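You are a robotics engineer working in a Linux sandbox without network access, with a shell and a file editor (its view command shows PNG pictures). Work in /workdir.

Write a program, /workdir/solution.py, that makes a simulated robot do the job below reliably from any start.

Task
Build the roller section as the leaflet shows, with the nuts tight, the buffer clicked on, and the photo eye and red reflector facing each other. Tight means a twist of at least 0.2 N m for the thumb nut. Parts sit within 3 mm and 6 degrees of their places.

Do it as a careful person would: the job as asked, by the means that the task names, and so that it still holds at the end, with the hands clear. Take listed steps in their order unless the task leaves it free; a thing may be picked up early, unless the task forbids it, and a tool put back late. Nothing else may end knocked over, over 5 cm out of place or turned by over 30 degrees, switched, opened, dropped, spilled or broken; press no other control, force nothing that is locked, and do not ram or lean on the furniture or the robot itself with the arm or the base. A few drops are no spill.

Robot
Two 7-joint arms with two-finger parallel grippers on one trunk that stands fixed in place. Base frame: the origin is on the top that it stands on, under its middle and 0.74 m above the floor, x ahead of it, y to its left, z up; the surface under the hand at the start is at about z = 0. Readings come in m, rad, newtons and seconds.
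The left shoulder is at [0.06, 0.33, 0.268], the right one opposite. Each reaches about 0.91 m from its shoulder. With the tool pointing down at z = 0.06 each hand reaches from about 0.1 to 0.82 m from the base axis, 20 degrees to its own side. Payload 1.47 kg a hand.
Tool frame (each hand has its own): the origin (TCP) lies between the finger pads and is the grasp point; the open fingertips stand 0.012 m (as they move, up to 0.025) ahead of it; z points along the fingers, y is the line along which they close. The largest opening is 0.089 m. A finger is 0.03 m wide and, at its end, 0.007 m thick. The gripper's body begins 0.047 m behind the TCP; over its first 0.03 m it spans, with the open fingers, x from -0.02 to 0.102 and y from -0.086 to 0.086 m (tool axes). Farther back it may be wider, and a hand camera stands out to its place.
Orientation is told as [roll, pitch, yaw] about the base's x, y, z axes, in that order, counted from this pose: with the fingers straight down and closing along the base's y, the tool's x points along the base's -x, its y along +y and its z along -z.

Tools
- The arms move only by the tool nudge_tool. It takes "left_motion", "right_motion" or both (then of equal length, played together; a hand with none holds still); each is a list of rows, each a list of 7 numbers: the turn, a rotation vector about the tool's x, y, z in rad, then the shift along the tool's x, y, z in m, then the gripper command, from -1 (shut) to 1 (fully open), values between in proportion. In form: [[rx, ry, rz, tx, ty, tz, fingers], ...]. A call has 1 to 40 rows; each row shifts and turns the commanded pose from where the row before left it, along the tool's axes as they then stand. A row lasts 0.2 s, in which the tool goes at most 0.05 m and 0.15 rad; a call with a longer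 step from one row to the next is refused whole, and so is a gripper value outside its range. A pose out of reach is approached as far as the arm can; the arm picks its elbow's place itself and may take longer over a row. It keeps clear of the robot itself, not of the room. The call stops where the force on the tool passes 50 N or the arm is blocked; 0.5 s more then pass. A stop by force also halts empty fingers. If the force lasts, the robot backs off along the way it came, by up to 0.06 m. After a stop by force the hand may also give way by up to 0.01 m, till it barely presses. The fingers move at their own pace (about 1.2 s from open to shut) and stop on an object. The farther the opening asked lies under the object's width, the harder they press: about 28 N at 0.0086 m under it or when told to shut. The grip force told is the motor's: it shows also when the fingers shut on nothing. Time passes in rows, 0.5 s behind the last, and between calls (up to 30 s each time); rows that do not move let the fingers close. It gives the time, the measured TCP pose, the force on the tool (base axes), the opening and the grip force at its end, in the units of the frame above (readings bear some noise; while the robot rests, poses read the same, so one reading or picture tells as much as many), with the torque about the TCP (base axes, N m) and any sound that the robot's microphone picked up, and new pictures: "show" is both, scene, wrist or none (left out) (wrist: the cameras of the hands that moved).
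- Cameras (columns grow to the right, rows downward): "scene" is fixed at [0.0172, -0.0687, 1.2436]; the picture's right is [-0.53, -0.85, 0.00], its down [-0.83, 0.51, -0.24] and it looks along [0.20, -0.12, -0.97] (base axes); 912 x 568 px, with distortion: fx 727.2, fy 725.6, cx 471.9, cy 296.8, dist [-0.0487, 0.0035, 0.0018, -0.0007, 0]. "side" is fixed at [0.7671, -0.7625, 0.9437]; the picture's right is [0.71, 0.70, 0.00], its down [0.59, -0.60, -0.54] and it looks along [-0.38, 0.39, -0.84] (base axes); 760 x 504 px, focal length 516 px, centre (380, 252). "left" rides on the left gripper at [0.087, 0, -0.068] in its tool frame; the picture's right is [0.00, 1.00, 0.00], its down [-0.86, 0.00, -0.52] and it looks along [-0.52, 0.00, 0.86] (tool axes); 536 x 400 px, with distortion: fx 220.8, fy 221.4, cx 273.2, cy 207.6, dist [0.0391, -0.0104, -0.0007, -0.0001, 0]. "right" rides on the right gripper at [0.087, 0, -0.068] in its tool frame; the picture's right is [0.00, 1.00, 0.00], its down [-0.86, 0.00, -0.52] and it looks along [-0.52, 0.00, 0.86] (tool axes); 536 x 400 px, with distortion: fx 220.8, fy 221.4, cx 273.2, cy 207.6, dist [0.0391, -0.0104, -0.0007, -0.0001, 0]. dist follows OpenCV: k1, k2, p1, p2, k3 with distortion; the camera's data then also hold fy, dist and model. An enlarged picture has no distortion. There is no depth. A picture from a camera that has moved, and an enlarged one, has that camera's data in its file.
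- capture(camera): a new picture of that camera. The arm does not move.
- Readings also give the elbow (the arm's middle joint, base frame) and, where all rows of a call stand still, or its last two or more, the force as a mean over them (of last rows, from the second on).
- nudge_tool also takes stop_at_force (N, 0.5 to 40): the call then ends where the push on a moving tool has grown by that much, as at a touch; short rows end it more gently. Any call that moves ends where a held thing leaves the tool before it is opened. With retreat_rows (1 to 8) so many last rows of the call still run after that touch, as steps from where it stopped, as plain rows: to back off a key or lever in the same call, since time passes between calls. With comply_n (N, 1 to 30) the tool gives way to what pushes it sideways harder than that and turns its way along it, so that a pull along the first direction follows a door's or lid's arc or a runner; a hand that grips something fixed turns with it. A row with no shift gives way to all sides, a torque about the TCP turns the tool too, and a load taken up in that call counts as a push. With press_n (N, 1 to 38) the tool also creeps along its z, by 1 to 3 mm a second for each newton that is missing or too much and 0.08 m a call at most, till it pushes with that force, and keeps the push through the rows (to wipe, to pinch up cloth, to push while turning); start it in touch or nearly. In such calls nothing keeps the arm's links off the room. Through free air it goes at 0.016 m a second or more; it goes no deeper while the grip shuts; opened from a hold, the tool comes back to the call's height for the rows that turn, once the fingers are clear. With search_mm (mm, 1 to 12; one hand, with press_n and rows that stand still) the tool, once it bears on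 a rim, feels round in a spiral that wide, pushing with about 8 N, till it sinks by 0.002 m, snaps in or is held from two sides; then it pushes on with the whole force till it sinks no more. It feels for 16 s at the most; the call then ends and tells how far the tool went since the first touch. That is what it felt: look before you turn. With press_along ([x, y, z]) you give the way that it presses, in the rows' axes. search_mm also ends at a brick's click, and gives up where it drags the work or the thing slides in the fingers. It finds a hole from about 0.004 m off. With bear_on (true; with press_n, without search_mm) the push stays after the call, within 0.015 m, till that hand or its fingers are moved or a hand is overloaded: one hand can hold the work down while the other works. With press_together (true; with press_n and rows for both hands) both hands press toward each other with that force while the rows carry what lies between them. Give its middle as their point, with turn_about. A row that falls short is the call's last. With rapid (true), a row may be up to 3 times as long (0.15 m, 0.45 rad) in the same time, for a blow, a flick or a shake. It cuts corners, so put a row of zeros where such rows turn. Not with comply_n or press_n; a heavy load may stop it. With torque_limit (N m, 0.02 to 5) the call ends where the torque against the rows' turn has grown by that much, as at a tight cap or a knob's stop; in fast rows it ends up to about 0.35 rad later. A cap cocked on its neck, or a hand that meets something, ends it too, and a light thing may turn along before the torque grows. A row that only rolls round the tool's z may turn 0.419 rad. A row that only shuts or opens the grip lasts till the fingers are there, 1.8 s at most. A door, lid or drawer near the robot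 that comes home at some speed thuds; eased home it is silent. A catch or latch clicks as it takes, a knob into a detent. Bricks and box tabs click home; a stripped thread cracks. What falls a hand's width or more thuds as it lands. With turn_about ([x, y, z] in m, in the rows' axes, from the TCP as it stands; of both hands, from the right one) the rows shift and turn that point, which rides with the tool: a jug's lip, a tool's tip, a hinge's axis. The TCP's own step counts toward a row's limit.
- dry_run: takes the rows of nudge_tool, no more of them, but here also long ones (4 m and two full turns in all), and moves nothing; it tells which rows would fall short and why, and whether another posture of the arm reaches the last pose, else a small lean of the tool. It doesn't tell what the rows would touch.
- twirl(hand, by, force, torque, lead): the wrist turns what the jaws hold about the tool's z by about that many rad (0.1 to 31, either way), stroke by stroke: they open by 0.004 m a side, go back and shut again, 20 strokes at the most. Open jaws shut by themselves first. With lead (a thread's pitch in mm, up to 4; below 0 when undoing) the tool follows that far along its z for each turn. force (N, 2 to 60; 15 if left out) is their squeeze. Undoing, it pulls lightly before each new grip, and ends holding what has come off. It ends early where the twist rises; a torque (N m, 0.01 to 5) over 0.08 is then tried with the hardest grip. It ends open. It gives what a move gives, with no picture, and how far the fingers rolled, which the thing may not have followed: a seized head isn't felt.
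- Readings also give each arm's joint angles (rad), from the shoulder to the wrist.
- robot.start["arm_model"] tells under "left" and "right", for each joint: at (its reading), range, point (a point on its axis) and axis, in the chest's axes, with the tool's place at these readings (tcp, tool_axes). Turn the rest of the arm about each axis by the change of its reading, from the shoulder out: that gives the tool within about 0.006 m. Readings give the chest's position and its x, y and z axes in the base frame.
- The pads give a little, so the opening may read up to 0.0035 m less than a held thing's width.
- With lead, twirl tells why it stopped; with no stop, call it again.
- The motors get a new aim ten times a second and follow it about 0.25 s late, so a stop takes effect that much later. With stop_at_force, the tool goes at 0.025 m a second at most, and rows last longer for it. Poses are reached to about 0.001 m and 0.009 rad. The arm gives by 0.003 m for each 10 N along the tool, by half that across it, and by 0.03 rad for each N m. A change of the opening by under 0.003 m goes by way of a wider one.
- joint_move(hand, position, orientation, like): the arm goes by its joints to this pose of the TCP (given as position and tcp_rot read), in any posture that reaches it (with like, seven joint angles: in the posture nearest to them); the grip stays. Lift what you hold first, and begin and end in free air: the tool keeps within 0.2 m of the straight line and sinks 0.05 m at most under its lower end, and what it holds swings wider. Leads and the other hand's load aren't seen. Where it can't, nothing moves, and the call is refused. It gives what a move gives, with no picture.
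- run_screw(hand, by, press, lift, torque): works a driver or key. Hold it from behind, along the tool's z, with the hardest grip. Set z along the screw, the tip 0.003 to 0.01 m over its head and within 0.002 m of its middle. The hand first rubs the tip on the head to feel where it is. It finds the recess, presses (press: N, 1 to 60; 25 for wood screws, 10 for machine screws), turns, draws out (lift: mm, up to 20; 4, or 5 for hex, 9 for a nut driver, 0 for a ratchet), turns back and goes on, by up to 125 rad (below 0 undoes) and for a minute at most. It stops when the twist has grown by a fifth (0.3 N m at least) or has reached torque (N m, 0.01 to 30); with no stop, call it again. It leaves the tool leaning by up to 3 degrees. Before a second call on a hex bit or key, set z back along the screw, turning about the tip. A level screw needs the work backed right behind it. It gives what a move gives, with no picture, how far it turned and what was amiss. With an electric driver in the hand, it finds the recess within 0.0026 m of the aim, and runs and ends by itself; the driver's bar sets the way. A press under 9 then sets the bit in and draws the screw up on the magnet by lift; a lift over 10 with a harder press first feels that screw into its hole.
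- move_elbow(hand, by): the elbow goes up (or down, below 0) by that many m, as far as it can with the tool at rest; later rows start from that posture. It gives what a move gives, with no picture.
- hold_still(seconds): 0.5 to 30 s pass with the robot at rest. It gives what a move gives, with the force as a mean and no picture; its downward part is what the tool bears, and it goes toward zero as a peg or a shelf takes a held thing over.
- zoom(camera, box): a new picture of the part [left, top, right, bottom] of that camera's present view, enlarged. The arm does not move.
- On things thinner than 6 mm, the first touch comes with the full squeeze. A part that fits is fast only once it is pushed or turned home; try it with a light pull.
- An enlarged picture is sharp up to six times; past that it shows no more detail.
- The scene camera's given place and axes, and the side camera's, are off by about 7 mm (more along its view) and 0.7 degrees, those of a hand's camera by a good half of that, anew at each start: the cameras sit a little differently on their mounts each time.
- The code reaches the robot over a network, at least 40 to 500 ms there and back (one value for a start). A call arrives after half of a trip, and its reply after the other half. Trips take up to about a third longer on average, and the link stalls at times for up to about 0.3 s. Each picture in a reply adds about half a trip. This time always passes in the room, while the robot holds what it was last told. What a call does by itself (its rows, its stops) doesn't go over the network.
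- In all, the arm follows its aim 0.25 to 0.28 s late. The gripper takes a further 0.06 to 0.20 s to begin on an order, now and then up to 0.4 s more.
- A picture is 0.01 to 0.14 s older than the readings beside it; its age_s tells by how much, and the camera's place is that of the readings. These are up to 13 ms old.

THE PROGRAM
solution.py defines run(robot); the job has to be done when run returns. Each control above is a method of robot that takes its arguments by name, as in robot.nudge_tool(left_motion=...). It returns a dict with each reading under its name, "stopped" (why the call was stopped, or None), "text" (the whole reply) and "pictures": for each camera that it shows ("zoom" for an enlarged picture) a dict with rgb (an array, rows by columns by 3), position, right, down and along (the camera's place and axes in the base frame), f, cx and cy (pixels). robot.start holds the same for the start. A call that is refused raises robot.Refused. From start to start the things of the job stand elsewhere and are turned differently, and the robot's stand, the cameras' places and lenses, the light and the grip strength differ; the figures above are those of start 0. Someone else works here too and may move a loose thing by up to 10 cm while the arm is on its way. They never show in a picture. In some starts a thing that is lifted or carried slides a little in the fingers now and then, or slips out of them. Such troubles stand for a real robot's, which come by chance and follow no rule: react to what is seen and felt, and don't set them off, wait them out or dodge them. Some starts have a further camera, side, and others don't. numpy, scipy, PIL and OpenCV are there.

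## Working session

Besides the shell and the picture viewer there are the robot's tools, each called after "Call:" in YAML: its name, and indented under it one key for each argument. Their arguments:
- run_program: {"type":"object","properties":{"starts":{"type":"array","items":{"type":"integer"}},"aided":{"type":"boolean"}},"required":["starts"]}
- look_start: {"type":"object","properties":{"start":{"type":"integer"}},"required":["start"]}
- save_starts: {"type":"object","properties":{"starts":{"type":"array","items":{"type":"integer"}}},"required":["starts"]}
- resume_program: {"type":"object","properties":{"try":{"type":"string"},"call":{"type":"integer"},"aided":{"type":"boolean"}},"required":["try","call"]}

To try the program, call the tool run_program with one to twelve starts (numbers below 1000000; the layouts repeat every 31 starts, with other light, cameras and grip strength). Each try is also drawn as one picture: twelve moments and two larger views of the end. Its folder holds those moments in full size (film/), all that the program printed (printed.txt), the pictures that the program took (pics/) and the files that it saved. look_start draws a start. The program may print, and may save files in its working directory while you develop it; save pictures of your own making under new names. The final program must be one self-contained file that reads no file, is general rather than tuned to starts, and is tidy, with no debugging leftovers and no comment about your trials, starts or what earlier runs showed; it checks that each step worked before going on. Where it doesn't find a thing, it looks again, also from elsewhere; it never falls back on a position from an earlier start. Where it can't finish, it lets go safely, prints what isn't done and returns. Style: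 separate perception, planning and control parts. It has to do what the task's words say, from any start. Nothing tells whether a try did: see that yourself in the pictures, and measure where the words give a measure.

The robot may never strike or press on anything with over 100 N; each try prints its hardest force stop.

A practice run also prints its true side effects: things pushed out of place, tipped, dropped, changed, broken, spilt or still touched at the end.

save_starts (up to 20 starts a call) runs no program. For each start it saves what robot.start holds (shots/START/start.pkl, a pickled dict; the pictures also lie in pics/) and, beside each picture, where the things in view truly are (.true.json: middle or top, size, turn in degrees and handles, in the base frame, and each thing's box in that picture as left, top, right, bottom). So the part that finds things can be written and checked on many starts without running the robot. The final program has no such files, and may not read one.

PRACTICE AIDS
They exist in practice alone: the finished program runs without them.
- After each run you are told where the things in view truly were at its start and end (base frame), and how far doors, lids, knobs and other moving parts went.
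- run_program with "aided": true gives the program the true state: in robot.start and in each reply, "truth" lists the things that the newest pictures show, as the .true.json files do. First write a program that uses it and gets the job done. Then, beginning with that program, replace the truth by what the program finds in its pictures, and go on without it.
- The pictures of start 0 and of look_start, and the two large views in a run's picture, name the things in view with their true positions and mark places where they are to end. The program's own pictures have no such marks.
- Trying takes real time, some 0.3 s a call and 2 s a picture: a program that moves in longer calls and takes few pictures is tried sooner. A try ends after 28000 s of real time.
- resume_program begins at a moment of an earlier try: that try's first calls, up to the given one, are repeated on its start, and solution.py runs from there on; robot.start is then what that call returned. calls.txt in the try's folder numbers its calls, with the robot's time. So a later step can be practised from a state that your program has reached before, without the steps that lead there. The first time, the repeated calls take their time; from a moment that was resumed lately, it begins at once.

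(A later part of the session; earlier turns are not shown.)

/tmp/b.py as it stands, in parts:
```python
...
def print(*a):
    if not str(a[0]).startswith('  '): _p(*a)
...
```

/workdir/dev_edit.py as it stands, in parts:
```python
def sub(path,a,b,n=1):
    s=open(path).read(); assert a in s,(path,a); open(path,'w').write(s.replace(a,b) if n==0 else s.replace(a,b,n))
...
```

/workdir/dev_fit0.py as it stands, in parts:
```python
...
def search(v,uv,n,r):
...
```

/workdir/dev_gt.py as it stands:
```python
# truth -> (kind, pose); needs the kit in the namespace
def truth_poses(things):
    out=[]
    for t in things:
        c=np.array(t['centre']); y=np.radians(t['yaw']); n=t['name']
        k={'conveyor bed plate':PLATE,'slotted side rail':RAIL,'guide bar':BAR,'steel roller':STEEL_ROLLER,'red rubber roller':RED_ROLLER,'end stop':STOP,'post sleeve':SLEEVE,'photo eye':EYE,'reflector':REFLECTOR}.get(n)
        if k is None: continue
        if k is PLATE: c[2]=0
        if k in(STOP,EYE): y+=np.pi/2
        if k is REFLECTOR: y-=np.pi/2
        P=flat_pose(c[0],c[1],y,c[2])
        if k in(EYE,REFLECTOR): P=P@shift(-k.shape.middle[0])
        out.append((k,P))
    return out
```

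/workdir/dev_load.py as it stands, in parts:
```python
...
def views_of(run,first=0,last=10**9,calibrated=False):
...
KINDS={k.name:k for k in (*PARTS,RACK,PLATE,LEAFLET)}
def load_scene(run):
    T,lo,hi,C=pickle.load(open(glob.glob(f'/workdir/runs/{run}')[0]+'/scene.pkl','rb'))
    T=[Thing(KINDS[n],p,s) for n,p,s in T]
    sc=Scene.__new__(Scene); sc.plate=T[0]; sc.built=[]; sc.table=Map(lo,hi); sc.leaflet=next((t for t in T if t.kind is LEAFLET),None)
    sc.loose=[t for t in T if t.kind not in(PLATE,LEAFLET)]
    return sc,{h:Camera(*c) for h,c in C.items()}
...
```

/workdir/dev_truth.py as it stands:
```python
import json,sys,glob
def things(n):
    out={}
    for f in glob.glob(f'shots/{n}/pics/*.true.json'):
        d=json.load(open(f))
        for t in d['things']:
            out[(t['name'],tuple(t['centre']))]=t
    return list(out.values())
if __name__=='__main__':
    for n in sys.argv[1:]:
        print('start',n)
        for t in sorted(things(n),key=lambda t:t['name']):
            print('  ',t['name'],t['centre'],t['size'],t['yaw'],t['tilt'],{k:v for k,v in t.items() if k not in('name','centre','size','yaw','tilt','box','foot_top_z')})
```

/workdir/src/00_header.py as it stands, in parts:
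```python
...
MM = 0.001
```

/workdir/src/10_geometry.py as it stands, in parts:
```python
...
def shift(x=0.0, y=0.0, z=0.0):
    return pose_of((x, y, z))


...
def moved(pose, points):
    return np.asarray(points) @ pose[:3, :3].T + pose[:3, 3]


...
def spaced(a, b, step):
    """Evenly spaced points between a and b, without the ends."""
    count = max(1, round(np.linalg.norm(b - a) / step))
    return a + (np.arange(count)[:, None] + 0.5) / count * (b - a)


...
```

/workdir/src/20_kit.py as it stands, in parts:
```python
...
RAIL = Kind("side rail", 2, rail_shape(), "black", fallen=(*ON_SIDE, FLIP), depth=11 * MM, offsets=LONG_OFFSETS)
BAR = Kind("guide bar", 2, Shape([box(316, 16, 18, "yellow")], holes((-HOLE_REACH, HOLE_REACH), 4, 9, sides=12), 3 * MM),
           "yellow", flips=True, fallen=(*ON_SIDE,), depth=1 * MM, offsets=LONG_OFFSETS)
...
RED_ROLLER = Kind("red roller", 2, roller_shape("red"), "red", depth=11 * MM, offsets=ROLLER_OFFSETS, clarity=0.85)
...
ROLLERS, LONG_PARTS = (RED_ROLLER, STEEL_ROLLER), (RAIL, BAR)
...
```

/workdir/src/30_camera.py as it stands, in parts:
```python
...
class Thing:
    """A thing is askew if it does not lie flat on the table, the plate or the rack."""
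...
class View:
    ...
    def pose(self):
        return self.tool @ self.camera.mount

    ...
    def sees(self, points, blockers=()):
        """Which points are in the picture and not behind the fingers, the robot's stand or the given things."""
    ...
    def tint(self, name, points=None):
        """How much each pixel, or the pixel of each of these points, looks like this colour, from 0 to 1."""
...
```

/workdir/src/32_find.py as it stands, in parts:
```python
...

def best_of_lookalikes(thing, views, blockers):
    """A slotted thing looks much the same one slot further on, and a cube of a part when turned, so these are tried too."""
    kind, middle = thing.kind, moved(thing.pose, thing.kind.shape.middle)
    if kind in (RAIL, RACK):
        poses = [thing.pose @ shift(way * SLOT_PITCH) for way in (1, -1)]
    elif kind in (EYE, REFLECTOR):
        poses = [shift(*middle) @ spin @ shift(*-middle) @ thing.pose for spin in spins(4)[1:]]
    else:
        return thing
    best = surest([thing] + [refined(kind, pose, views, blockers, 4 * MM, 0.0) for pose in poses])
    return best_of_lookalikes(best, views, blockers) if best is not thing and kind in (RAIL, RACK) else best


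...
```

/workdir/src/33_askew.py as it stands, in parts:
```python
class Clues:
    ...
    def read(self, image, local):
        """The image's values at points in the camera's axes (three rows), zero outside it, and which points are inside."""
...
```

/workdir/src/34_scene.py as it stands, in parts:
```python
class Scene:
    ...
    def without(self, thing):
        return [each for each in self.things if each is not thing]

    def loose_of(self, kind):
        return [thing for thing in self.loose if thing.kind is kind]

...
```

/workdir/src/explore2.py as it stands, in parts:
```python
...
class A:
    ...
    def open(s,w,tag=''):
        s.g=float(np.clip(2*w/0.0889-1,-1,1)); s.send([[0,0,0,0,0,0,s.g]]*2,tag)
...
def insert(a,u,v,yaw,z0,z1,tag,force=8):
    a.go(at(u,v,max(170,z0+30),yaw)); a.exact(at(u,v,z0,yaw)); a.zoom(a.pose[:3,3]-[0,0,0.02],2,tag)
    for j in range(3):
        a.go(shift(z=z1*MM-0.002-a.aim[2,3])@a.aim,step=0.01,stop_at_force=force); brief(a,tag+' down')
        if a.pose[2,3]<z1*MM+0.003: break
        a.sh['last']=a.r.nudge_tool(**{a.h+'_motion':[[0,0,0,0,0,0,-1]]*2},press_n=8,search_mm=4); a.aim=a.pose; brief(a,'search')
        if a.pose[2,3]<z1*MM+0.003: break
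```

```bash
cd /workdir; sed -n 291,540p src/60_build.py
```

```text
        self.arm = taker = self.arms[take.hand]
        self.travel(take.hover, take.opening)
        if not giver.holding:
            raise Trouble(f"the {grasp.kind.name} has slipped out of the fingers")
        self.enter(take, tool, NEAR)
        self.grip(grasp, take, tool)
        taker.load, taker.inside = grasp, None
        self.arm, giver.inside = giver, transfer.put
        self.let_go()
        self.use(taker.hand)

    def set_down(self, put, target):
        """Lays the held part on the table. One that was turned over or held askew is looked at anew."""
        arm, kind = self.arm, self.arm.load.kind
        self.travel(put.hover)
        self.check_load()
        tool = target @ arm.load.hold
        self.enter(put, tool, NEAR)
        short = arm.approach(put.before(tool, -6 * MM), 4)
        if short > 0.03 and arm.holding:
            raise Trouble(f"the {kind.name} met something on its way down")
        thing = Thing(kind, plainest(kind, target))
        self.scene.loose.append(thing)
        if self.transfer.thing.askew or abs(tool[2, 2]) < 0.99 or short > 0.011:
            self.forget(thing)
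        self.let_go()

    def build_in(self, step, transfer):
        """Brings the held part into its place and lets go of it. Where it doesn't go in, the aim is varied a little."""
        arm, put = self.arm, transfer.put
        place = inverse(self.scene.plate.pose) @ transfer.target
        self.travel(put.hover)
        for trial, (along, across, yaw) in enumerate(AIMS):
            self.check_load()
            self.watch_plate()
            target = self.scene.plate.pose @ place
            goal = target @ flat_pose(along * MM, across * MM, yaw) @ arm.load.hold
            self.enter(put, goal, step.entry + 6 * MM)
            arm.settle(put.before(goal, step.entry + 6 * MM))
            if self.seat(step, target, patient=trial >= 2) or not arm.holding:
                if step.kind in (SLEEVE, EYE, REFLECTOR) and gap(arm.pose, goal)[1] > 0.03:
                    arm.approach(pose_of(arm.pose[:3, 3], goal[:3, :3]), 10)
                self.scene.built.append(step)
                self.let_go()
                return
            self.withdraw()
        raise Trouble(f"the {step.kind.name} does not go into its place")

    def seat(self, step, target, patient):
        """Lowers the held part, feeling for the way in where it catches. Tells whether it got to its place; a nut only
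        goes as far as the start of the thread. A long part that stands on a stud's tip is felt in only if patient."""
        arm, kind, grasp = self.arm, step.kind, self.arm.load
        height = (target @ grasp.hold)[2, 3] + THREAD_LENGTH * (kind is NUT)
        self.link.sounds, slack = "", 1.7 * MM - grasp.sag * (kind is NUT)
        for _ in range(3):
            arm.lower(height - 3 * MM - grasp.sag, 8)
            if kind is BUFFER and "snap" not in self.link.sounds and arm.holding:
                arm.press(28, rows=8)
            above = arm.pose[2, 3] - height
            if kind in LONG_PARTS and above > step.entry - 5 * MM and not patient:
                return False
            if above > slack and arm.holding and "snap" not in self.link.sounds:
                slack = (4.2 if arm.feel_in((3 if kind is NUT else 4) * MM) else 1.7) * MM
            ends = kind.shape.corners[[kind.shape.corners[:, 0].argmin(), kind.shape.corners[:, 0].argmax()]] * (kind is not NUT)
            aside = np.linalg.norm((moved(arm.held[0].pose, ends) - moved(target, ends))[:, :2], axis=1).max()
            print("  seat", kind.name, round(above / MM, 1), round((arm.pose[2, 3] - height) / MM, 1), "aside", round(aside / MM, 1), np.round((inverse(arm.pose) @ (arm.held[0].pose - target))[:2, 3] / MM, 1), self.link.sounds)
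            if kind is BUFFER and "snap" in self.link.sounds:
                return True
            if not arm.holding or aside > 6.5 * MM:
                return False
            if kind is not BUFFER and arm.pose[2, 3] - height < slack:
                return True
        return False

    def verify(self, step):
        """Looks whether a part that felt seated is at its place. If it isn't seen there, it is looked for elsewhere."""
        scene = self.scene
        place = scene.plate.pose @ step.place
        if scene.shows_built(step, [self.arm.look(Thing(step.kind, place))]):
            return
        views = self.views_of(place[:3, 3], 0.24, (-1.2, 1.2))
        scene.built.remove(step)
        scene.refresh_plate(views, [Thing(step.kind, place)])
        if not scene.shows_built(step, views):
            known = len(scene.loose_of(step.kind))
            self.missing.append((step.kind, place[:3, 3]))
            self.find_missing()
            parts = scene.loose_of(step.kind)
            there = [thing for thing in parts if scene.is_at(step, thing.pose)]
            if len(parts) > known and not there:
                raise Trouble(f"the {step.kind.name} is not in its place")
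            scene.loose = [thing for thing in scene.loose if thing not in there]
        scene.built.append(step)

    def tighten(self, step):
        """Runs a nut down its stud till it is tight."""
        grasp, ways = Planner(self.scene, step, self.arm.hand).twirlings()
        for way in sorted(ways, key=lambda way: not self.is_fresh(way)):
            self.use(way.hand)
            going = self.way(way.hand, self.arm.polar, way.hover, way.opening)
            if going and self.arm.reaches([*thinned(going), *way.way_in()]):
                break
        else:
            raise Impossible("no way was found to turn the thumb nut")
        self.setbacks.append(way)
        before = self.scene.plate.pose
        self.travel(way.hover, way.opening)
        self.watch_plate()
        goal = self.scene.plate.pose @ inverse(before) @ way.tool
        self.enter(way, goal, NEARER + 0.01)
        self.grip(grasp, way, goal)
        doubted, whole = self.turned > 0, 2 * np.pi * THREAD_LENGTH / THREAD_PITCH
        for _ in range(6):
            angle, stopped = self.arm.twirl(NUT_TORQUE, THREAD_PITCH)
            self.turned += max(angle, 0.1)
            print("  twirl", angle, stopped, round((self.arm.pose[2, 3] - goal[2, 3]) / MM, 1))
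            if "rose to the torque" in stopped and (doubted or self.turned > 0.6 * whole):
                self.withdraw()
                return
            if stopped or self.arm.pose[2, 3] < goal[2, 3] - THREAD_LENGTH - 3 * MM:
                break
        raise Trouble("the thumb nut did not get tight")

    def note_losses(self):
        """Notes if a part has left the fingers. It will lie a little way back from where the hand came to a stop."""
        for arm in self.arms.values():
            if arm.load and not arm.holding:
                back = (self.transfer.thing.pose - arm.pose)[:3, 3] * (1, 1, 0)
                self.missing.append((arm.load.kind, arm.pose[:3, 3] + unit(back) * min(0.1, np.linalg.norm(back))))
                arm.load = None
                arm.set_opening(0.008)

    def recover(self, step):
        """Gets the hands up and empty, and one of them out of the way."""
        arm, idle = self.arm, self.arms[other(self.arm.hand)]
        self.note_losses()
        if arm.inside:
            hover = arm.inside.hover
            if not arm.load:
                arm.set_opening(max(arm.inside.opening, arm.opening))
            with contextlib.suppress(Trouble):
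                self.withdraw()
            self.note_losses()
            arm.inside = None
            arm.move(hover)
        if idle.load:
            self.use(idle.hand)
        elif OUTWARD[idle.hand] * idle.polar[1] < np.radians(PARKED[1] - 20):
            self.arm = idle
            self.use(arm.hand)
        if self.arm.load:
            self.set_down(*self.choose_spot(step))

    def choose_spot(self, step):
        """The way to a spot for the held part, if possible one from which a hand can go on with it."""
        arm, planner = self.arm, Planner(self.scene, step, self.arm.hand)
        for going_on in (True, False):
            for put, target in itertools.islice(planner.set_downs(arm.hand, arm.load, going_on=going_on), 12):
                carrying = self.way(arm.hand, arm.polar, put.hover, arm.opening, arm.load)
                if carrying and self.is_fresh(put) and arm.reaches([*thinned(carrying), *put.way_in()]):
                    self.setbacks.append(put)
                    return put, target
        raise Impossible(f"there is no room to lay the {arm.load.kind.name} down")

    def advance(self, step):
        """Takes the step's part one transfer further."""
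        self.find_missing()
        if not self.scene.loose_of(step.kind):
            self.seek(step.kind, None)
        parts = self.scene.loose_of(step.kind)
        if not parts:
            raise Impossible(f"no {step.kind.name} was found")
        transfer = self.choose(step)
        if transfer is None:
            self.start_afresh(parts)
        self.transfer = transfer
        self.setbacks.append(transfer.pick)
        if not self.close_in(transfer):
            self.setbacks.pop()
            return
        self.pick(transfer)
        self.setbacks[-1] = transfer.put
        if transfer.final:
            self.build_in(step, transfer)
        elif transfer.taking:
            self.hand_over(transfer)
        else:
            self.set_down(transfer.put, transfer.target)
        self.setbacks.pop()

    def start_afresh(self, parts):
        """With no way left, those that went wrong get another chance, and else the parts are looked at anew."""
        if not self.setbacks:
            self.dead_ends += 1
            if self.dead_ends > 2:
                raise Impossible(f"no hand can get at the {parts[0].kind.name}")
            for thing in parts:
                self.forget(thing)
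        self.setbacks = []
        raise Trouble(f"no way was found to bring the {parts[0].kind.name} to its place")

    def carry_out(self, step):
        self.setbacks, self.turned, self.dead_ends = [], 0.0, 0
        for _ in range(ATTEMPTS):
            try:
                self.recover(step)
                if step not in self.scene.built:
                    self.advance(step)
                if step in self.scene.built:
                    self.verify(step)
                    if step.kind is NUT:
                        self.tighten(step)
                    return
            except Trouble as trouble:
                print(f"{step.name}: {trouble}")
                if any(arm.load and not arm.holding for arm in self.arms.values()):
                    self.setbacks = self.setbacks[:-1]
        raise Impossible(f"{step.name} could not be built in")

    def build(self):
        self.get_bearings()
        for step in STEPS:
            self.carry_out(step)
            self.done.append(step)
            print(f"{step.name}: done")

    def finish(self):
        """Lays down whatever is still held and takes the hand clear."""
        try:
            if self.scene and len(self.done) < len(STEPS):
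                self.recover(STEPS[len(self.done)])
            self.swing(*PARKED)
        except (Impossible, Trouble) as reason:
            print("The hand could not be put away:", reason)


def thinned(poses):
    return poses[::-max(3, len(poses) // 12 + 1)][::-1]


def run(robot):
    builder = Builder(robot)
    try:
        builder.build()
    except (Impossible, Trouble) as reason:
        print(f"Giving up: {reason}. Not done:", ", ".join(step.name for step in STEPS[len(builder.done):]))
    builder.finish()
```

```bash
cd /workdir; cat dev_load.py; ls runs | awk -F_ '{print $1}' | uniq -c | tr '\n' ' '; echo; python3 - <<'E'
import glob,re,collections
near=collections.defaultdict(list); hand=collections.defaultdict(list)
for f in sorted(glob.glob('runs/01[7-9]*/notes.txt')):
    for l in open(f):
        m=re.search(r'  near ([a-z ]+) (-?[\d.]+) \[(.*?)\] \[(.*)\]',l)
        if m: near[m[1]].append((float(m[2]),f[5:16],l.split()[0]))
        m=re.search(r'  in hand ([a-z ]+) (-?[\d.]+) (\S+) (\S+) (\S+)',l)
        if m: hand[m[1]].append((float(m[2]),float(m[3]),float(m[4]),float(m[5]),f[5:16],l.split()[0]))
for k,v in near.items():
    v.sort(); print('near',k,len(v),'median',v[len(v)//2][0],v[:5])
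for k,v in hand.items():
    v.sort(); print('hand',k,len(v),'median',v[len(v)//2][0],[(a[0],a[4],a[5]) for a in v[:4]])
E
```

```text
import glob,pickle,time,sys
for f in sorted(glob.glob('/workdir/src/[0-9]*.py')): exec(compile(open(f).read(),f,'exec'))
exec(open('/workdir/dev_gt.py').read())
from dev_util import sheet
import dev_truth
np.set_printoptions(precision=2,suppress=True,linewidth=200)
def tool_of(r,h): return pose_of(r[h+'_position'],Rotation.from_euler('xyz',r[h+'_tcp_rot']).as_matrix())@FINGERS_DOWN
def load_views(run):
    cams={h:Camera() for h in HANDS}; V=[]
    for h,r,p,t in pickle.load(open(f'/workdir/runs/{run}/log.pkl','rb')):
        V.append(View(p,cams[h],tool_of(r,h),r[h+'_opening'])); V[-1].hand=h; V[-1].tag=t
    return cams,V
def drawn(v,things,k=1):
    im=cv2.resize(v.rgb,None,fx=k,fy=k,interpolation=cv2.INTER_CUBIC)
    for t in things:
        o=Outline(v,t.kind.shape,t.pose,[b for b in things if b is not t],most=600)
        if len(o.points):
            for p in o.project(t.pose)[0]: cv2.circle(im,tuple(np.round((p+0.5)*k-0.5).astype(int)),1 if k>1 else 0,(255,0,255),-1)
    return im

def symmetries(k): return [f@s for f in ([np.eye(4),FLIP] if k.flips else [np.eye(4)]) for s in spins(k.spin)]
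def err(t,G):
    c=[(gap(t.pose@s,g)[0]+0.01*gap(t.pose@s,g)[1],gap(t.pose@s,g)) for k,g in G if k is t.kind for s in symmetries(t.kind)]
    return '' if not c else '%.1f/%.0f'%(min(c)[1][0]*1000,np.degrees(min(c)[1][1]))
from PIL import Image
import os,json
def load_log(run):
    run=glob.glob(f'/workdir/runs/{run}')[0]
    log=pickle.load(open(run+'/log.pkl','rb')); pics=sorted(glob.glob(run+'/pics/*_zoom.png'),key=lambda f:int(os.path.basename(f).split('_')[0])); k=0
    for e in log:
        if e[0]=='zoom': e[2]['pictures']['zoom']['file']=pics[k]; k+=1
    return log
def picture(e):
    p=dict(e[2]['pictures']['zoom']); p['rgb']=np.array(Image.open(p['file']).convert('RGB')); return p
def views_of(run,first=0,last=10**9,calibrated=False):
    log=load_log(run); cams={h:Camera() for h in HANDS}; V=[]
    if calibrated:
        for h,c in load_scene(run)[1].items(): cams[h]=c
    for i,e in enumerate(log):
        if 'left_position' in e[2]: r=e[2]
        if e[0]=='zoom' and first<=i<=last:
            h=e[1]['camera']; v=View(picture(e),cams[h],tool_of(r,h),r[h+'_opening']); v.hand=h; v.n=i; v.truth=e[2].get('truth'); V.append(v)
    return cams,V
KINDS={k.name:k for k in (*PARTS,RACK,PLATE,LEAFLET)}
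def load_scene(run):
    T,lo,hi,C=pickle.load(open(glob.glob(f'/workdir/runs/{run}')[0]+'/scene.pkl','rb'))
    T=[Thing(KINDS[n],p,s) for n,p,s in T]
    sc=Scene.__new__(Scene); sc.plate=T[0]; sc.built=[]; sc.table=Map(lo,hi); sc.leaflet=next((t for t in T if t.kind is LEAFLET),None)
    sc.loose=[t for t in T if t.kind not in(PLATE,LEAFLET)]
    return sc,{h:Camera(*c) for h,c in C.items()}
class Diverged(BaseException): pass
class Replay:
    """Plays a log back to the program."""
    class Refused(Exception): pass
    def __init__(s,run,until=10**9):
        s.log=load_log(run); s.i=0; s.until=until; s.start=dict(s.log[0][2])
        for p in s.start['pictures'].values(): p['rgb']=np.zeros((400,536,3),np.uint8)
    def __getattr__(s,name):
        def call(**kw):
            s.i+=1
            if s.i>=min(len(s.log),s.until) or s.log[s.i][0]!=name: raise Diverged(s.i,name)
            e=s.log[s.i]
            return dict(e[2],pictures={'zoom':picture(e)}) if name=='zoom' else e[2]
        return call
      1 003       1 004       1 005       1 006       1 007       1 008       1 009       1 010       1 011       1 012       8 013       3 014       4 015       6 016      12 017       8 018       8 019 
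near side rail 36 median 0.88 [(0.63, '018_start18', '[230'), (0.77, '018_start18', '[256'), (0.79, '019_start27', '[48'), (0.8, '018_start18', '[174'), (0.81, '019_start28', '[49')]
near guide bar 19 median 1.03 [(1.01, '019_start23', '[260'), (1.02, '018_start13', '[67'), (1.02, '018_start13', '[96'), (1.02, '019_start24', '[281'), (1.02, '019_start28', '[246')]
near thumb nut 34 median 0.94 [(0.77, '019_start24', '[424'), (0.87, '019_start23', '[381'), (0.88, '019_start23', '[279'), (0.88, '019_start23', '[311'), (0.9, '019_start25', '[277')]
near end stop 14 median 1.0 [(0.53, '019_start23', '[527'), (0.97, '019_start23', '[555'), (1.0, '018_start14', '[102'), (1.0, '018_start14', '[46'), (1.0, '019_start23', '[494')]
near buffer 28 median 0.79 [(0.74, '019_start23', '[1203'), (0.74, '019_start23', '[1449'), (0.74, '019_start23', '[1557'), (0.74, '019_start23', '[1662'), (0.75, '019_start23', '[1627')]
near post sleeve 27 median 0.96 [(0.76, '018_start15', '[75'), (0.88, '018_start14', '[165'), (0.91, '019_start26', '[542'), (0.93, '019_start25', '[452'), (0.94, '018_start15', '[319')]
near reflector 10 median 0.94 [(0.02, '018_start14', '[212'), (0.87, '019_start28', '[564'), (0.92, '019_start27', '[698'), (0.93, '018_start14', '[235'), (0.93, '019_start25', '[518')]
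near photo eye 13 median 0.89 [(0.24, '019_start27', '[645'), (0.79, '018_start16', '[100'), (0.82, '018_start16', '[128'), (0.87, '019_start25', '[500'), (0.88, '019_start27', '[674')]
near steel roller 35 median 0.9 [(0.04, '019_start23', '[165'), (0.53, '019_start24', '[183'), (0.71, '019_start28', '[93'), (0.73, '019_start23', '[189'), (0.75, '018_start8/', '[131')]
near red roller 15 median 0.94 [(0.07, '019_start21', '[192'), (0.9, '019_start28', '[225'), (0.91, '019_start28', '[162'), (0.92, '019_start23', '[212'), (0.92, '019_start24', '[157')]
hand side rail 47 median 0.63 [(0.44, '018_start18', '[221'), (0.48, '018_start18', '[236'), (0.5, '018_start18', '[247'), (0.51, '018_start18', '[263')]
hand guide bar 22 median 0.96 [(0.85, '018_start3/', '[80'), (0.91, '019_start23', '[247'), (0.91, '019_start23', '[266'), (0.92, '019_start23', '[241')]
hand thumb nut 33 median 0.93 [(0.84, '019_start28', '[365'), (0.84, '019_start23', '[452'), (0.85, '019_start23', '[388'), (0.86, '019_start27', '[331')]
hand end stop 12 median 1.01 [(0.91, '019_start23', '[576'), (0.93, '018_start14', '[79'), (0.98, '018_start14', '[108'), (0.99, '019_start25', '[403')]
hand buffer 57 median 0.66 [(0.58, '019_start23', '[886'), (0.59, '019_start23', '[839'), (0.6, '019_start23', '[722'), (0.6, '019_start23', '[1526')]
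hand post sleeve 25 median 0.74 [(0.03, '018_start15', '[81'), (0.32, '019_start26', '[548'), (0.52, '019_start25', '[458'), (0.61, '019_start28', '[502')]
hand reflector 8 median 0.95 [(0.0, '019_start27', '[705'), (0.75, '019_start24', '[590'), (0.92, '018_start14', '[266'), (0.94, '019_start28', '[571')]
hand photo eye 11 median 0.89 [(0.62, '019_start25', '[479'), (0.64, '018_start16', '[107'), (0.83, '019_start27', '[680'), (0.85, '019_start25', '[506')]
hand steel roller 40 median 1.12 [(0.46, '018_start18', '[290'), (0.54, '019_start27', '[165'), (0.9, '018_start18', '[393'), (0.95, '018_start18', '[380')]
hand red roller 15 median 0.96 [(0.31, '019_start21', '[203'), (0.84, '019_start28', '[168'), (0.87, '019_start21', '[162'), (0.92, '019_start23', '[153')]
```

```bash
cd /workdir; grep -v "  plate" runs/019_start22/notes.txt | cut -c1-170 | head -50; du -sh runs; df -h /workdir | tail -1
```

```text
[0 t=0 cpu=2]  env {'OPENBLAS_NUM_THREADS': '1', 'OMP_NUM_THREADS': '1'}
[43 t=93 cpu=36] stock lacking: ['roller rack'] weak: [('leaflet', 0.43)]
[49 t=136 cpu=38]   near side rail 0.86 [np.float64(0.78)] [-0.   0.2]
[53 t=145 cpu=38]  picked side rail right final cost 0.9 lean 0 at [ 0.366 -0.445  0.018] width 16.1
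[54 t=148 cpu=38] side rail 1: the side rail has slipped out of the fingers
[61 t=158 cpu=40] a post sleeve is no longer where it was
[67 t=181 cpu=64]   found side rail [(0.78, True, [482.0, -258.0, 29.0], [0.0, -0.48, 0.88]), (0.77, True, [481.0, -258.0, 30.0], [0.0, 0.48, 0.88])]
[79 t=223 cpu=85]   found post sleeve [(0.81, False, [227.0, -127.0, 28.0], [0.0, 0.0, 1.0]), (0.9, False, [227.0, -127.0, 28.0], [0.0, -0.0, 1.0])]
[84 t=244 cpu=92]   near side rail 0.87 [np.float64(0.77)] [0.1 0.3]
[89 t=253 cpu=92]  picked side rail right detour cost 0.9 lean 28 at [ 0.481 -0.258  0.03 ] width 16.0
[91 t=256 cpu=92]   in hand side rail 0.58 -0.9 0.2 -0.2
[109 t=303 cpu=116]   found side rail [(0.84, False, [342.0, -440.0, 18.0], [-0.0, -0.0, 1.0]), (0.84, False, [341.0, -440.0, 18.0], [0.0, 0.0, 1.0])]
[114 t=322 cpu=118]   near side rail 0.87 [np.float64(0.79)] [-0.2  0. ]
[119 t=331 cpu=118]  picked side rail right final cost 0.9 lean 0 at [ 0.341 -0.439  0.018] width 15.8
[121 t=335 cpu=119]   in hand side rail 0.61 -0.0 -0.3 -0.1
[130 t=345 cpu=119]   in hand side rail 0.63 -0.0 -0.2 -0.2
[134 t=352 cpu=120]   seat side rail -0.3 -0.3 aside 0.9 [ 0.8 -0.1] 
[137 t=356 cpu=120]   verify 0.9 [-0.9 -0.2  0.6] -0.1
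[137 t=356 cpu=120] side rail 1: done
[142 t=363 cpu=121]   near side rail 0.85 [np.float64(0.78)] [0.  0.1]
[149 t=375 cpu=121]  picked side rail right final cost 0.9 lean 0 at [ 0.401 -0.49   0.018] width 15.7
[151 t=378 cpu=122]   in hand side rail 0.65 -0.2 -0.0 -0.2
[156 t=402 cpu=122]   seat side rail 27.1 26.5 aside 4.2 [3.6 0.9] 
[158 t=420 cpu=122]   seat side rail 26.4 25.9 aside 5.5 [4.1 1.7] 
[160 t=431 cpu=122]   seat side rail 26.1 -1.2 aside 21.1 [6.8 4.1] 
[162 t=433 cpu=122]   in hand side rail 0.63 1.5 -1.3 -8.7
[167 t=457 cpu=123]   seat side rail 25.4 -2.7 aside 18.7 [6.3 3.2] 
[169 t=459 cpu=123]   in hand side rail 0.57 3.3 -1.6 -8.3
[174 t=483 cpu=123]   seat side rail 24.6 24.3 aside 6.8 [8.2 5. ] 
[176 t=485 cpu=124]   in hand side rail 0.56 4.8 1.0 -11.5
[182 t=509 cpu=124]   seat side rail 26.3 25.2 aside 5.7 [15.6  0.4] 
[184 t=527 cpu=124]   seat side rail 25.3 25.5 aside 7.5 [15.   0.9] 
[186 t=530 cpu=124]   in hand side rail 0.51 0.3 0.5 -9.6
[193 t=542 cpu=124]   seat side rail 34.7 27.0 aside 5.6 [20.6  0.3] 
[195 t=554 cpu=124]   seat side rail 27.2 24.9 aside 14.0 [19.7 -3.2] 
[197 t=556 cpu=125]   in hand side rail 0.53 1.1 1.5 -7.5
[203 t=570 cpu=125]   seat side rail 45.9 26.9 aside 7.1 [15.6  2.5] 
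[205 t=572 cpu=125]   in hand side rail 0.52 1.6 0.8 -3.0
[210 t=587 cpu=126]   seat side rail 53.2 36.0 aside 4.7 [22.9 -1.7] 
[212 t=592 cpu=126]   seat side rail 34.5 27.6 aside 7.9 [16.   0.3] 
[214 t=594 cpu=126]   in hand side rail 0.52 1.6 0.7 -0.2
[220 t=606 cpu=126]   seat side rail 55.0 35.0 aside 9.2 [19.4  1.6] 
[221 t=608 cpu=126] side rail 2: the side rail does not go into its place
[221 t=608 cpu=127] Giving up: there is no room to lay the side rail down. Not done: side rail 2, steel roller in slot 1, steel roller in slot 2, steel roller in slot 3, 
[221 t=608 cpu=128] The hand could not be put away: there is no room to lay the side rail down
[221 t=608 cpu=128] end; done 1 t 608 cpu 128 MB 316
1.4G	runs
/dev/vda        252G  3.0G   79G   4% /
```

```bash
cd /workdir; cp -r src backup/src_019b; cat dev_edit.py; cat > /tmp/e1.py <<'E'
import sys; sys.path.insert(0,'/workdir')
from dev_edit import sub
sub('32_find.py','''def best_of_lookalikes(thing, views, blockers):
    """A slotted thing looks much the same one slot further on, and a cube of a part when turned, so these are tried too."""
    kind, middle = thing.kind, moved(thing.pose, thing.kind.shape.middle)
''','''def coloured_length(kind, pose, views, blockers):
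    """How much of a long part's core shows its colour, less how much doesn't; what no view shows counts for neither."""
    step = 4 * MM
    core = moved(pose, spaced(*(np.array([end, 0.0, 0.0]) for end in (kind.shape.low[0], kind.shape.high[0])), step))
    seen = np.array([view.sees(core, blockers) for view in views])
    shown = np.array([2 * view.tint(kind.tint, core) - 1 for view in views])
    return step * ((seen * shown).sum(axis=0) / np.maximum(seen.sum(axis=0), 1)).sum()


def slid_along(thing, views, blockers, distance):
    """A long part's sides look the same all along it, but its colour tells where it ends. Gives the pose this far along
    its axis, either way, that fits the colour clearly better, or None."""
    kind, best, best_gain = thing.kind, None, 10 * MM
    for way in (1, -1) if kind in (*LONG_PARTS, RED_ROLLER) else ():
        slid = Thing(kind, thing.pose @ shift(way * distance))
        gain = (coloured_length(kind, slid.pose, views, [thing, *blockers])
                - coloured_length(kind, thing.pose, views, [slid, *blockers]))
        if gain > best_gain:
            best, best_gain = slid.pose, gain
    return best


def best_of_lookalikes(thing, views, blockers):
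    """A slotted thing looks much the same one slot further on, and a cube of a part when turned, so these are tried too."""
    kind, middle = thing.kind, moved(thing.pose, thing.kind.shape.middle)
''')
E
python3 /tmp/e1.py; cat > /tmp/t1.py <<'E'
from dev_load import *
def gains(t,V,B,d):
    out=[]
    for way in (1,-1):
        s=Thing(t.kind,t.pose@shift(way*d))
        out.append(round(1000*(coloured_length(t.kind,s.pose,V,[t,*B])-coloured_length(t.kind,t.pose,V,[s,*B]))))
    return out
for run in sorted(glob.glob('runs/01[79]_*')):
    run=os.path.basename(run)
    try: sc,c=load_scene(run)
    except Exception: continue
    n=int(re.search(r'\[(\d+) .*stock lacking',open(f'runs/{run}/notes.txt').read())[1]) if (re:=__import__('re')) else 0
    cams,V=views_of(run,0,n,True)
    for v in V: v.colours
    t0=time.time()
    print(run,len(V),[(t.kind.name[:4],gains(t,V,sc.without(t),0.046)) for t in sc.loose if t.kind in (RAIL,BAR,RED_ROLLER)],round(time.time()-t0,1),flush=True)
E
./py /tmp/t1.py
```

```text
def sub(path,a,b,n=1):
    s=open(path).read(); assert a in s,(path,a); open(path,'w').write(s.replace(a,b) if n==0 else s.replace(a,b,n))
def cut(path,start,end,new):
    s=open(path).read(); a=s.index(start); b=len(s) if end is None else s.index(end,a); open(path,'w').write(s[:a]+new+s[b:])Traceback (most recent call last):
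  File "/tmp/e1.py", line 3, in <module>
    sub('32_find.py','''def best_of_lookalikes(thing, views, blockers):
    ~~~^^^^^^^^^^^^^^^^^^^^^^^^^^^^^^^^^^^^^^^^^^^^^^^^^^^^^^^^^^^^^^^^
        """A slotted thing looks much the same one slot further on, and a cube of a part when turned, so these are tried too."""
        ^^^^^^^^^^^^^^^^^^^^^^^^^^^^^^^^^^^^^^^^^^^^^^^^^^^^^^^^^^^^^^^^^^^^^^^^^^^^^^^^^^^^^^^^^^^^^^^^^^^^^^^^^^^^^^^^^^^^^^^^
    ...<25 lines>...
        kind, middle = thing.kind, moved(thing.pose, thing.kind.shape.middle)
        ^^^^^^^^^^^^^^^^^^^^^^^^^^^^^^^^^^^^^^^^^^^^^^^^^^^^^^^^^^^^^^^^^^^^^
    ''')
    ^^^^
  File "/workdir/dev_edit.py", line 2, in sub
    s=open(path).read(); assert a in s,(path,a); open(path,'w').write(s.replace(a,b) if n==0 else s.replace(a,b,n))
      ~~~~^^^^^^
FileNotFoundError: [Errno 2] No such file or directory: '32_find.py'
Traceback (most recent call last):
  File "/tmp/t1.py", line 16, in <module>
    print(run,len(V),[(t.kind.name[:4],gains(t,V,sc.without(t),0.046)) for t in sc.loose if t.kind in (RAIL,BAR,RED_ROLLER)],round(time.time()-t0,1),flush=True)
                                       ~~~~~^^^^^^^^^^^^^^^^^^^^^^^^^
  File "/tmp/t1.py", line 6, in gains
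    out.append(round(1000*(coloured_length(t.kind,s.pose,V,[t,*B])-coloured_length(t.kind,t.pose,V,[s,*B]))))
                           ^^^^^^^^^^^^^^^
NameError: name 'coloured_length' is not defined
```

```bash
cd /workdir; sed -i "s#sub('32_find.py'#sub('/workdir/src/32_find.py'#" /tmp/e1.py; python3 /tmp/e1.py; ./py /tmp/t1.py
```

```text
017_start16 9 [('side', [-36, -48]), ('side', [-36, -48]), ('guid', [-48, -44]), ('guid', [-40, -48]), ('red ', [-60, -68]), ('red ', [-62, -70])] 0.2
019_start21 18 [('side', [-76, -84]), ('side', [-76, -83]), ('guid', [-87, -92]), ('guid', [-88, -72]), ('red ', [-64, -63]), ('red ', [-65, -70])] 0.3
019_start22 18 [('side', [-80, -88]), ('side', [-96, 84]), ('guid', [-84, -92]), ('guid', [-81, -92]), ('red ', [-59, -69]), ('red ', [-57, -67])] 0.3
019_start23 18 [('side', [-80, -85]), ('side', [-80, -87]), ('guid', [-87, -88]), ('guid', [-88, -88]), ('red ', [-60, -66]), ('red ', [-64, -65])] 0.3
019_start24 18 [('side', [-88, -88]), ('side', [-88, -84]), ('guid', [-89, -88]), ('guid', [-88, -84]), ('red ', [-59, -66]), ('red ', [-64, -75])] 0.4
019_start25 18 [('side', [-84, -85]), ('side', [-79, -88]), ('guid', [-84, -83]), ('guid', [-84, -86]), ('red ', [-64, -64]), ('red ', [-63, -67])] 0.3
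019_start26 18 [('side', [-92, -84]), ('side', [-84, -72]), ('guid', [-75, -84]), ('guid', [-88, -88]), ('red ', [-76, -64]), ('red ', [-61, -70])] 0.3
019_start27 18 [('side', [-75, -40]), ('side', [-80, -72]), ('guid', [-89, -85]), ('guid', [-84, -84]), ('red ', [-68, -56]), ('red ', [-68, -60])] 0.3
019_start28 18 [('side', [-82, -82]), ('side', [-80, -88]), ('guid', [-88, -92]), ('guid', [-88, -88]), ('red ', [-68, -68]), ('red ', [-51, -67])] 0.3
```

```bash
cd /workdir; cat > /tmp/t2.py <<'E'
from dev_load import *
import re
def gains(t,V,B,d):
    out=[]
    for way in (1,-1):
        s=Thing(t.kind,t.pose@shift(way*d))
        out.append(round(1000*(coloured_length(t.kind,s.pose,V,[t,*B])-coloured_length(t.kind,t.pose,V,[s,*B]))))
    return max(out)
import collections
R=collections.defaultdict(list)
for run in sorted(glob.glob('runs/019_*')):
    run=os.path.basename(run)
    sc,c=load_scene(run); txt=open(f'runs/{run}/notes.txt').read()
    cams,V=views_of(run,44,320,True)
    for m in re.finditer(r'\[(\d+) .*  near (side rail|guide bar|red roller)',txt):
        n=int(m[1]); k=KINDS[m[2]]
        vs=[v for v in V if v.n<=n][-2:]
        if n>320: continue
        t=min(sc.loose_of(k),key=lambda t:np.linalg.norm(t.pose[:2,3]-vs[-1].tool[:2,3]))
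        if np.linalg.norm(t.pose[:2,3]-vs[-1].tool[:2,3])>0.05: continue
        B=sc.without(t)
        print(run,n,k.name,[[gains(Thing(k,t.pose@shift(s)),[v],B,0.025) for s in (0,0.05,-0.05,0.09,-0.09)] for v in vs],flush=True)
E
./py /tmp/t2.py
```

```text
019_start21 49 side rail [[0, 0, 24, 16, 24], [0, 0, 4, 4, 24]]
019_start21 69 side rail [[0, 0, 24, 16, 24], [0, 0, 0, 4, 24]]
019_start21 156 red roller [[8, 24, 48, 24, 24], [-11, 28, 24, 24, 24]]
019_start21 192 red roller [[8, 48, 24, 24, 24], [44, 24, 0, 24, 24]]
019_start22 49 side rail [[0, 0, 24, 16, 24], [0, 0, 0, 4, 24]]
019_start22 114 side rail [[0, 15, 4, -3, 24], [0, 4, 0, -4, 8]]
019_start22 142 side rail [[8, 0, -16, 16, 24], [0, 0, 0, 4, 24]]
019_start23 45 side rail [[0, 0, 0, 0, 24]]
019_start23 65 side rail [[0, 0, 24, 16, 24], [0, 0, 0, 0, 24]]
019_start23 147 red roller [[8, 48, 24, 24, 24], [-4, 24, 32, 24, 24]]
019_start23 212 red roller [[16, 32, 24, 44, 24], [-4, 20, 32, 24, 24]]
019_start23 234 guide bar [[0, 8, 24, 20, 24], [-8, 12, 12, 16, 24]]
019_start23 260 guide bar [[0, 12, 24, 20, 24], [-8, 12, 8, 16, 24]]
019_start24 47 side rail [[0, 0, 24, 16, 24], [0, 0, 0, 4, 24]]
019_start24 68 side rail [[0, 24, 0, 24, 16], [0, 0, 0, 24, 4]]
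019_start24 157 red roller [[8, 24, 48, 24, 24], [-12, 28, 24, 24, 24]]
019_start24 236 red roller [[8, 24, 48, 24, 24], [-12, 32, 24, 24, 24]]
019_start24 257 guide bar [[0, 24, 12, 24, 20], [-8, 12, 12, 24, 16]]
019_start24 281 guide bar [[0, 24, 12, 24, 20], [-8, 12, 12, 24, 16]]
019_start25 47 side rail [[0, 24, 0, 24, 16], [0, 0, 0, 24, 4]]
019_start25 83 side rail [[0, 0, 24, 16, 24], [0, 0, 0, 4, 24]]
019_start25 165 red roller [[8, 48, 24, 24, 24], [-12, 24, 28, 24, 24]]
019_start25 208 red roller [[8, 24, 48, 24, 24], [-12, 28, 24, 24, 24]]
019_start25 229 guide bar [[0, 16, 24, 20, 24], [-7, 12, 8, 16, 24]]
019_start25 250 guide bar [[0, 16, 24, 20, 24], [-8, 12, 8, 16, 24]]
019_start26 49 side rail [[0, 24, 0, 24, 16], [0, 0, 0, 24, 4]]
019_start26 71 side rail [[0, 0, 24, 16, 24], [0, 0, 0, 4, 24]]
019_start26 154 red roller [[8, 24, 48, 24, 24], [-4, 32, 24, 24, 24]]
019_start26 197 red roller [[-4, 44, 24, 24, 24], [4, 20, 40, 24, 24]]
019_start26 248 guide bar [[0, 24, 12, 24, 20], [4, 16, 12, 24, 16]]
019_start26 268 guide bar [[0, 12, 24, 20, 24], [1, 12, 16, 16, 24]]
019_start27 48 side rail [[0, 0, 24, 16, 24], [0, 0, 0, 4, 24]]
019_start27 66 side rail [[0, 0, 24, 16, 24], [0, 0, 0, 0, 24]]
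019_start27 142 red roller [[8, 48, 24, 24, 24], [-12, 24, 28, 24, 24]]
019_start27 207 red roller [[8, 48, 24, 24, 24], [-12, 24, 28, 24, 24]]
019_start27 226 guide bar [[0, 8, 24, 20, 24], [-4, 12, 0, 16, 24]]
019_start27 245 guide bar [[0, 24, 12, 24, 20], [-5, 8, 12, 24, 16]]
019_start28 49 side rail [[0, 0, 24, 16, 24], [0, 0, 0, 4, 24]]
019_start28 72 side rail [[0, 0, 24, 16, 24], [0, 0, 0, 4, 24]]
019_start28 162 red roller [[8, 36, 24, 24, 24], [-4, 24, 32, 24, 24]]
019_start28 225 red roller [[8, 48, 24, 24, 24], [-12, 24, 28, 24, 24]]
019_start28 246 guide bar [[0, 24, 20, 24, 20], [-6, 12, 12, 24, 16]]
019_start28 268 guide bar [[0, 20, 24, 20, 24], [-7, 12, 16, 16, 24]]
```

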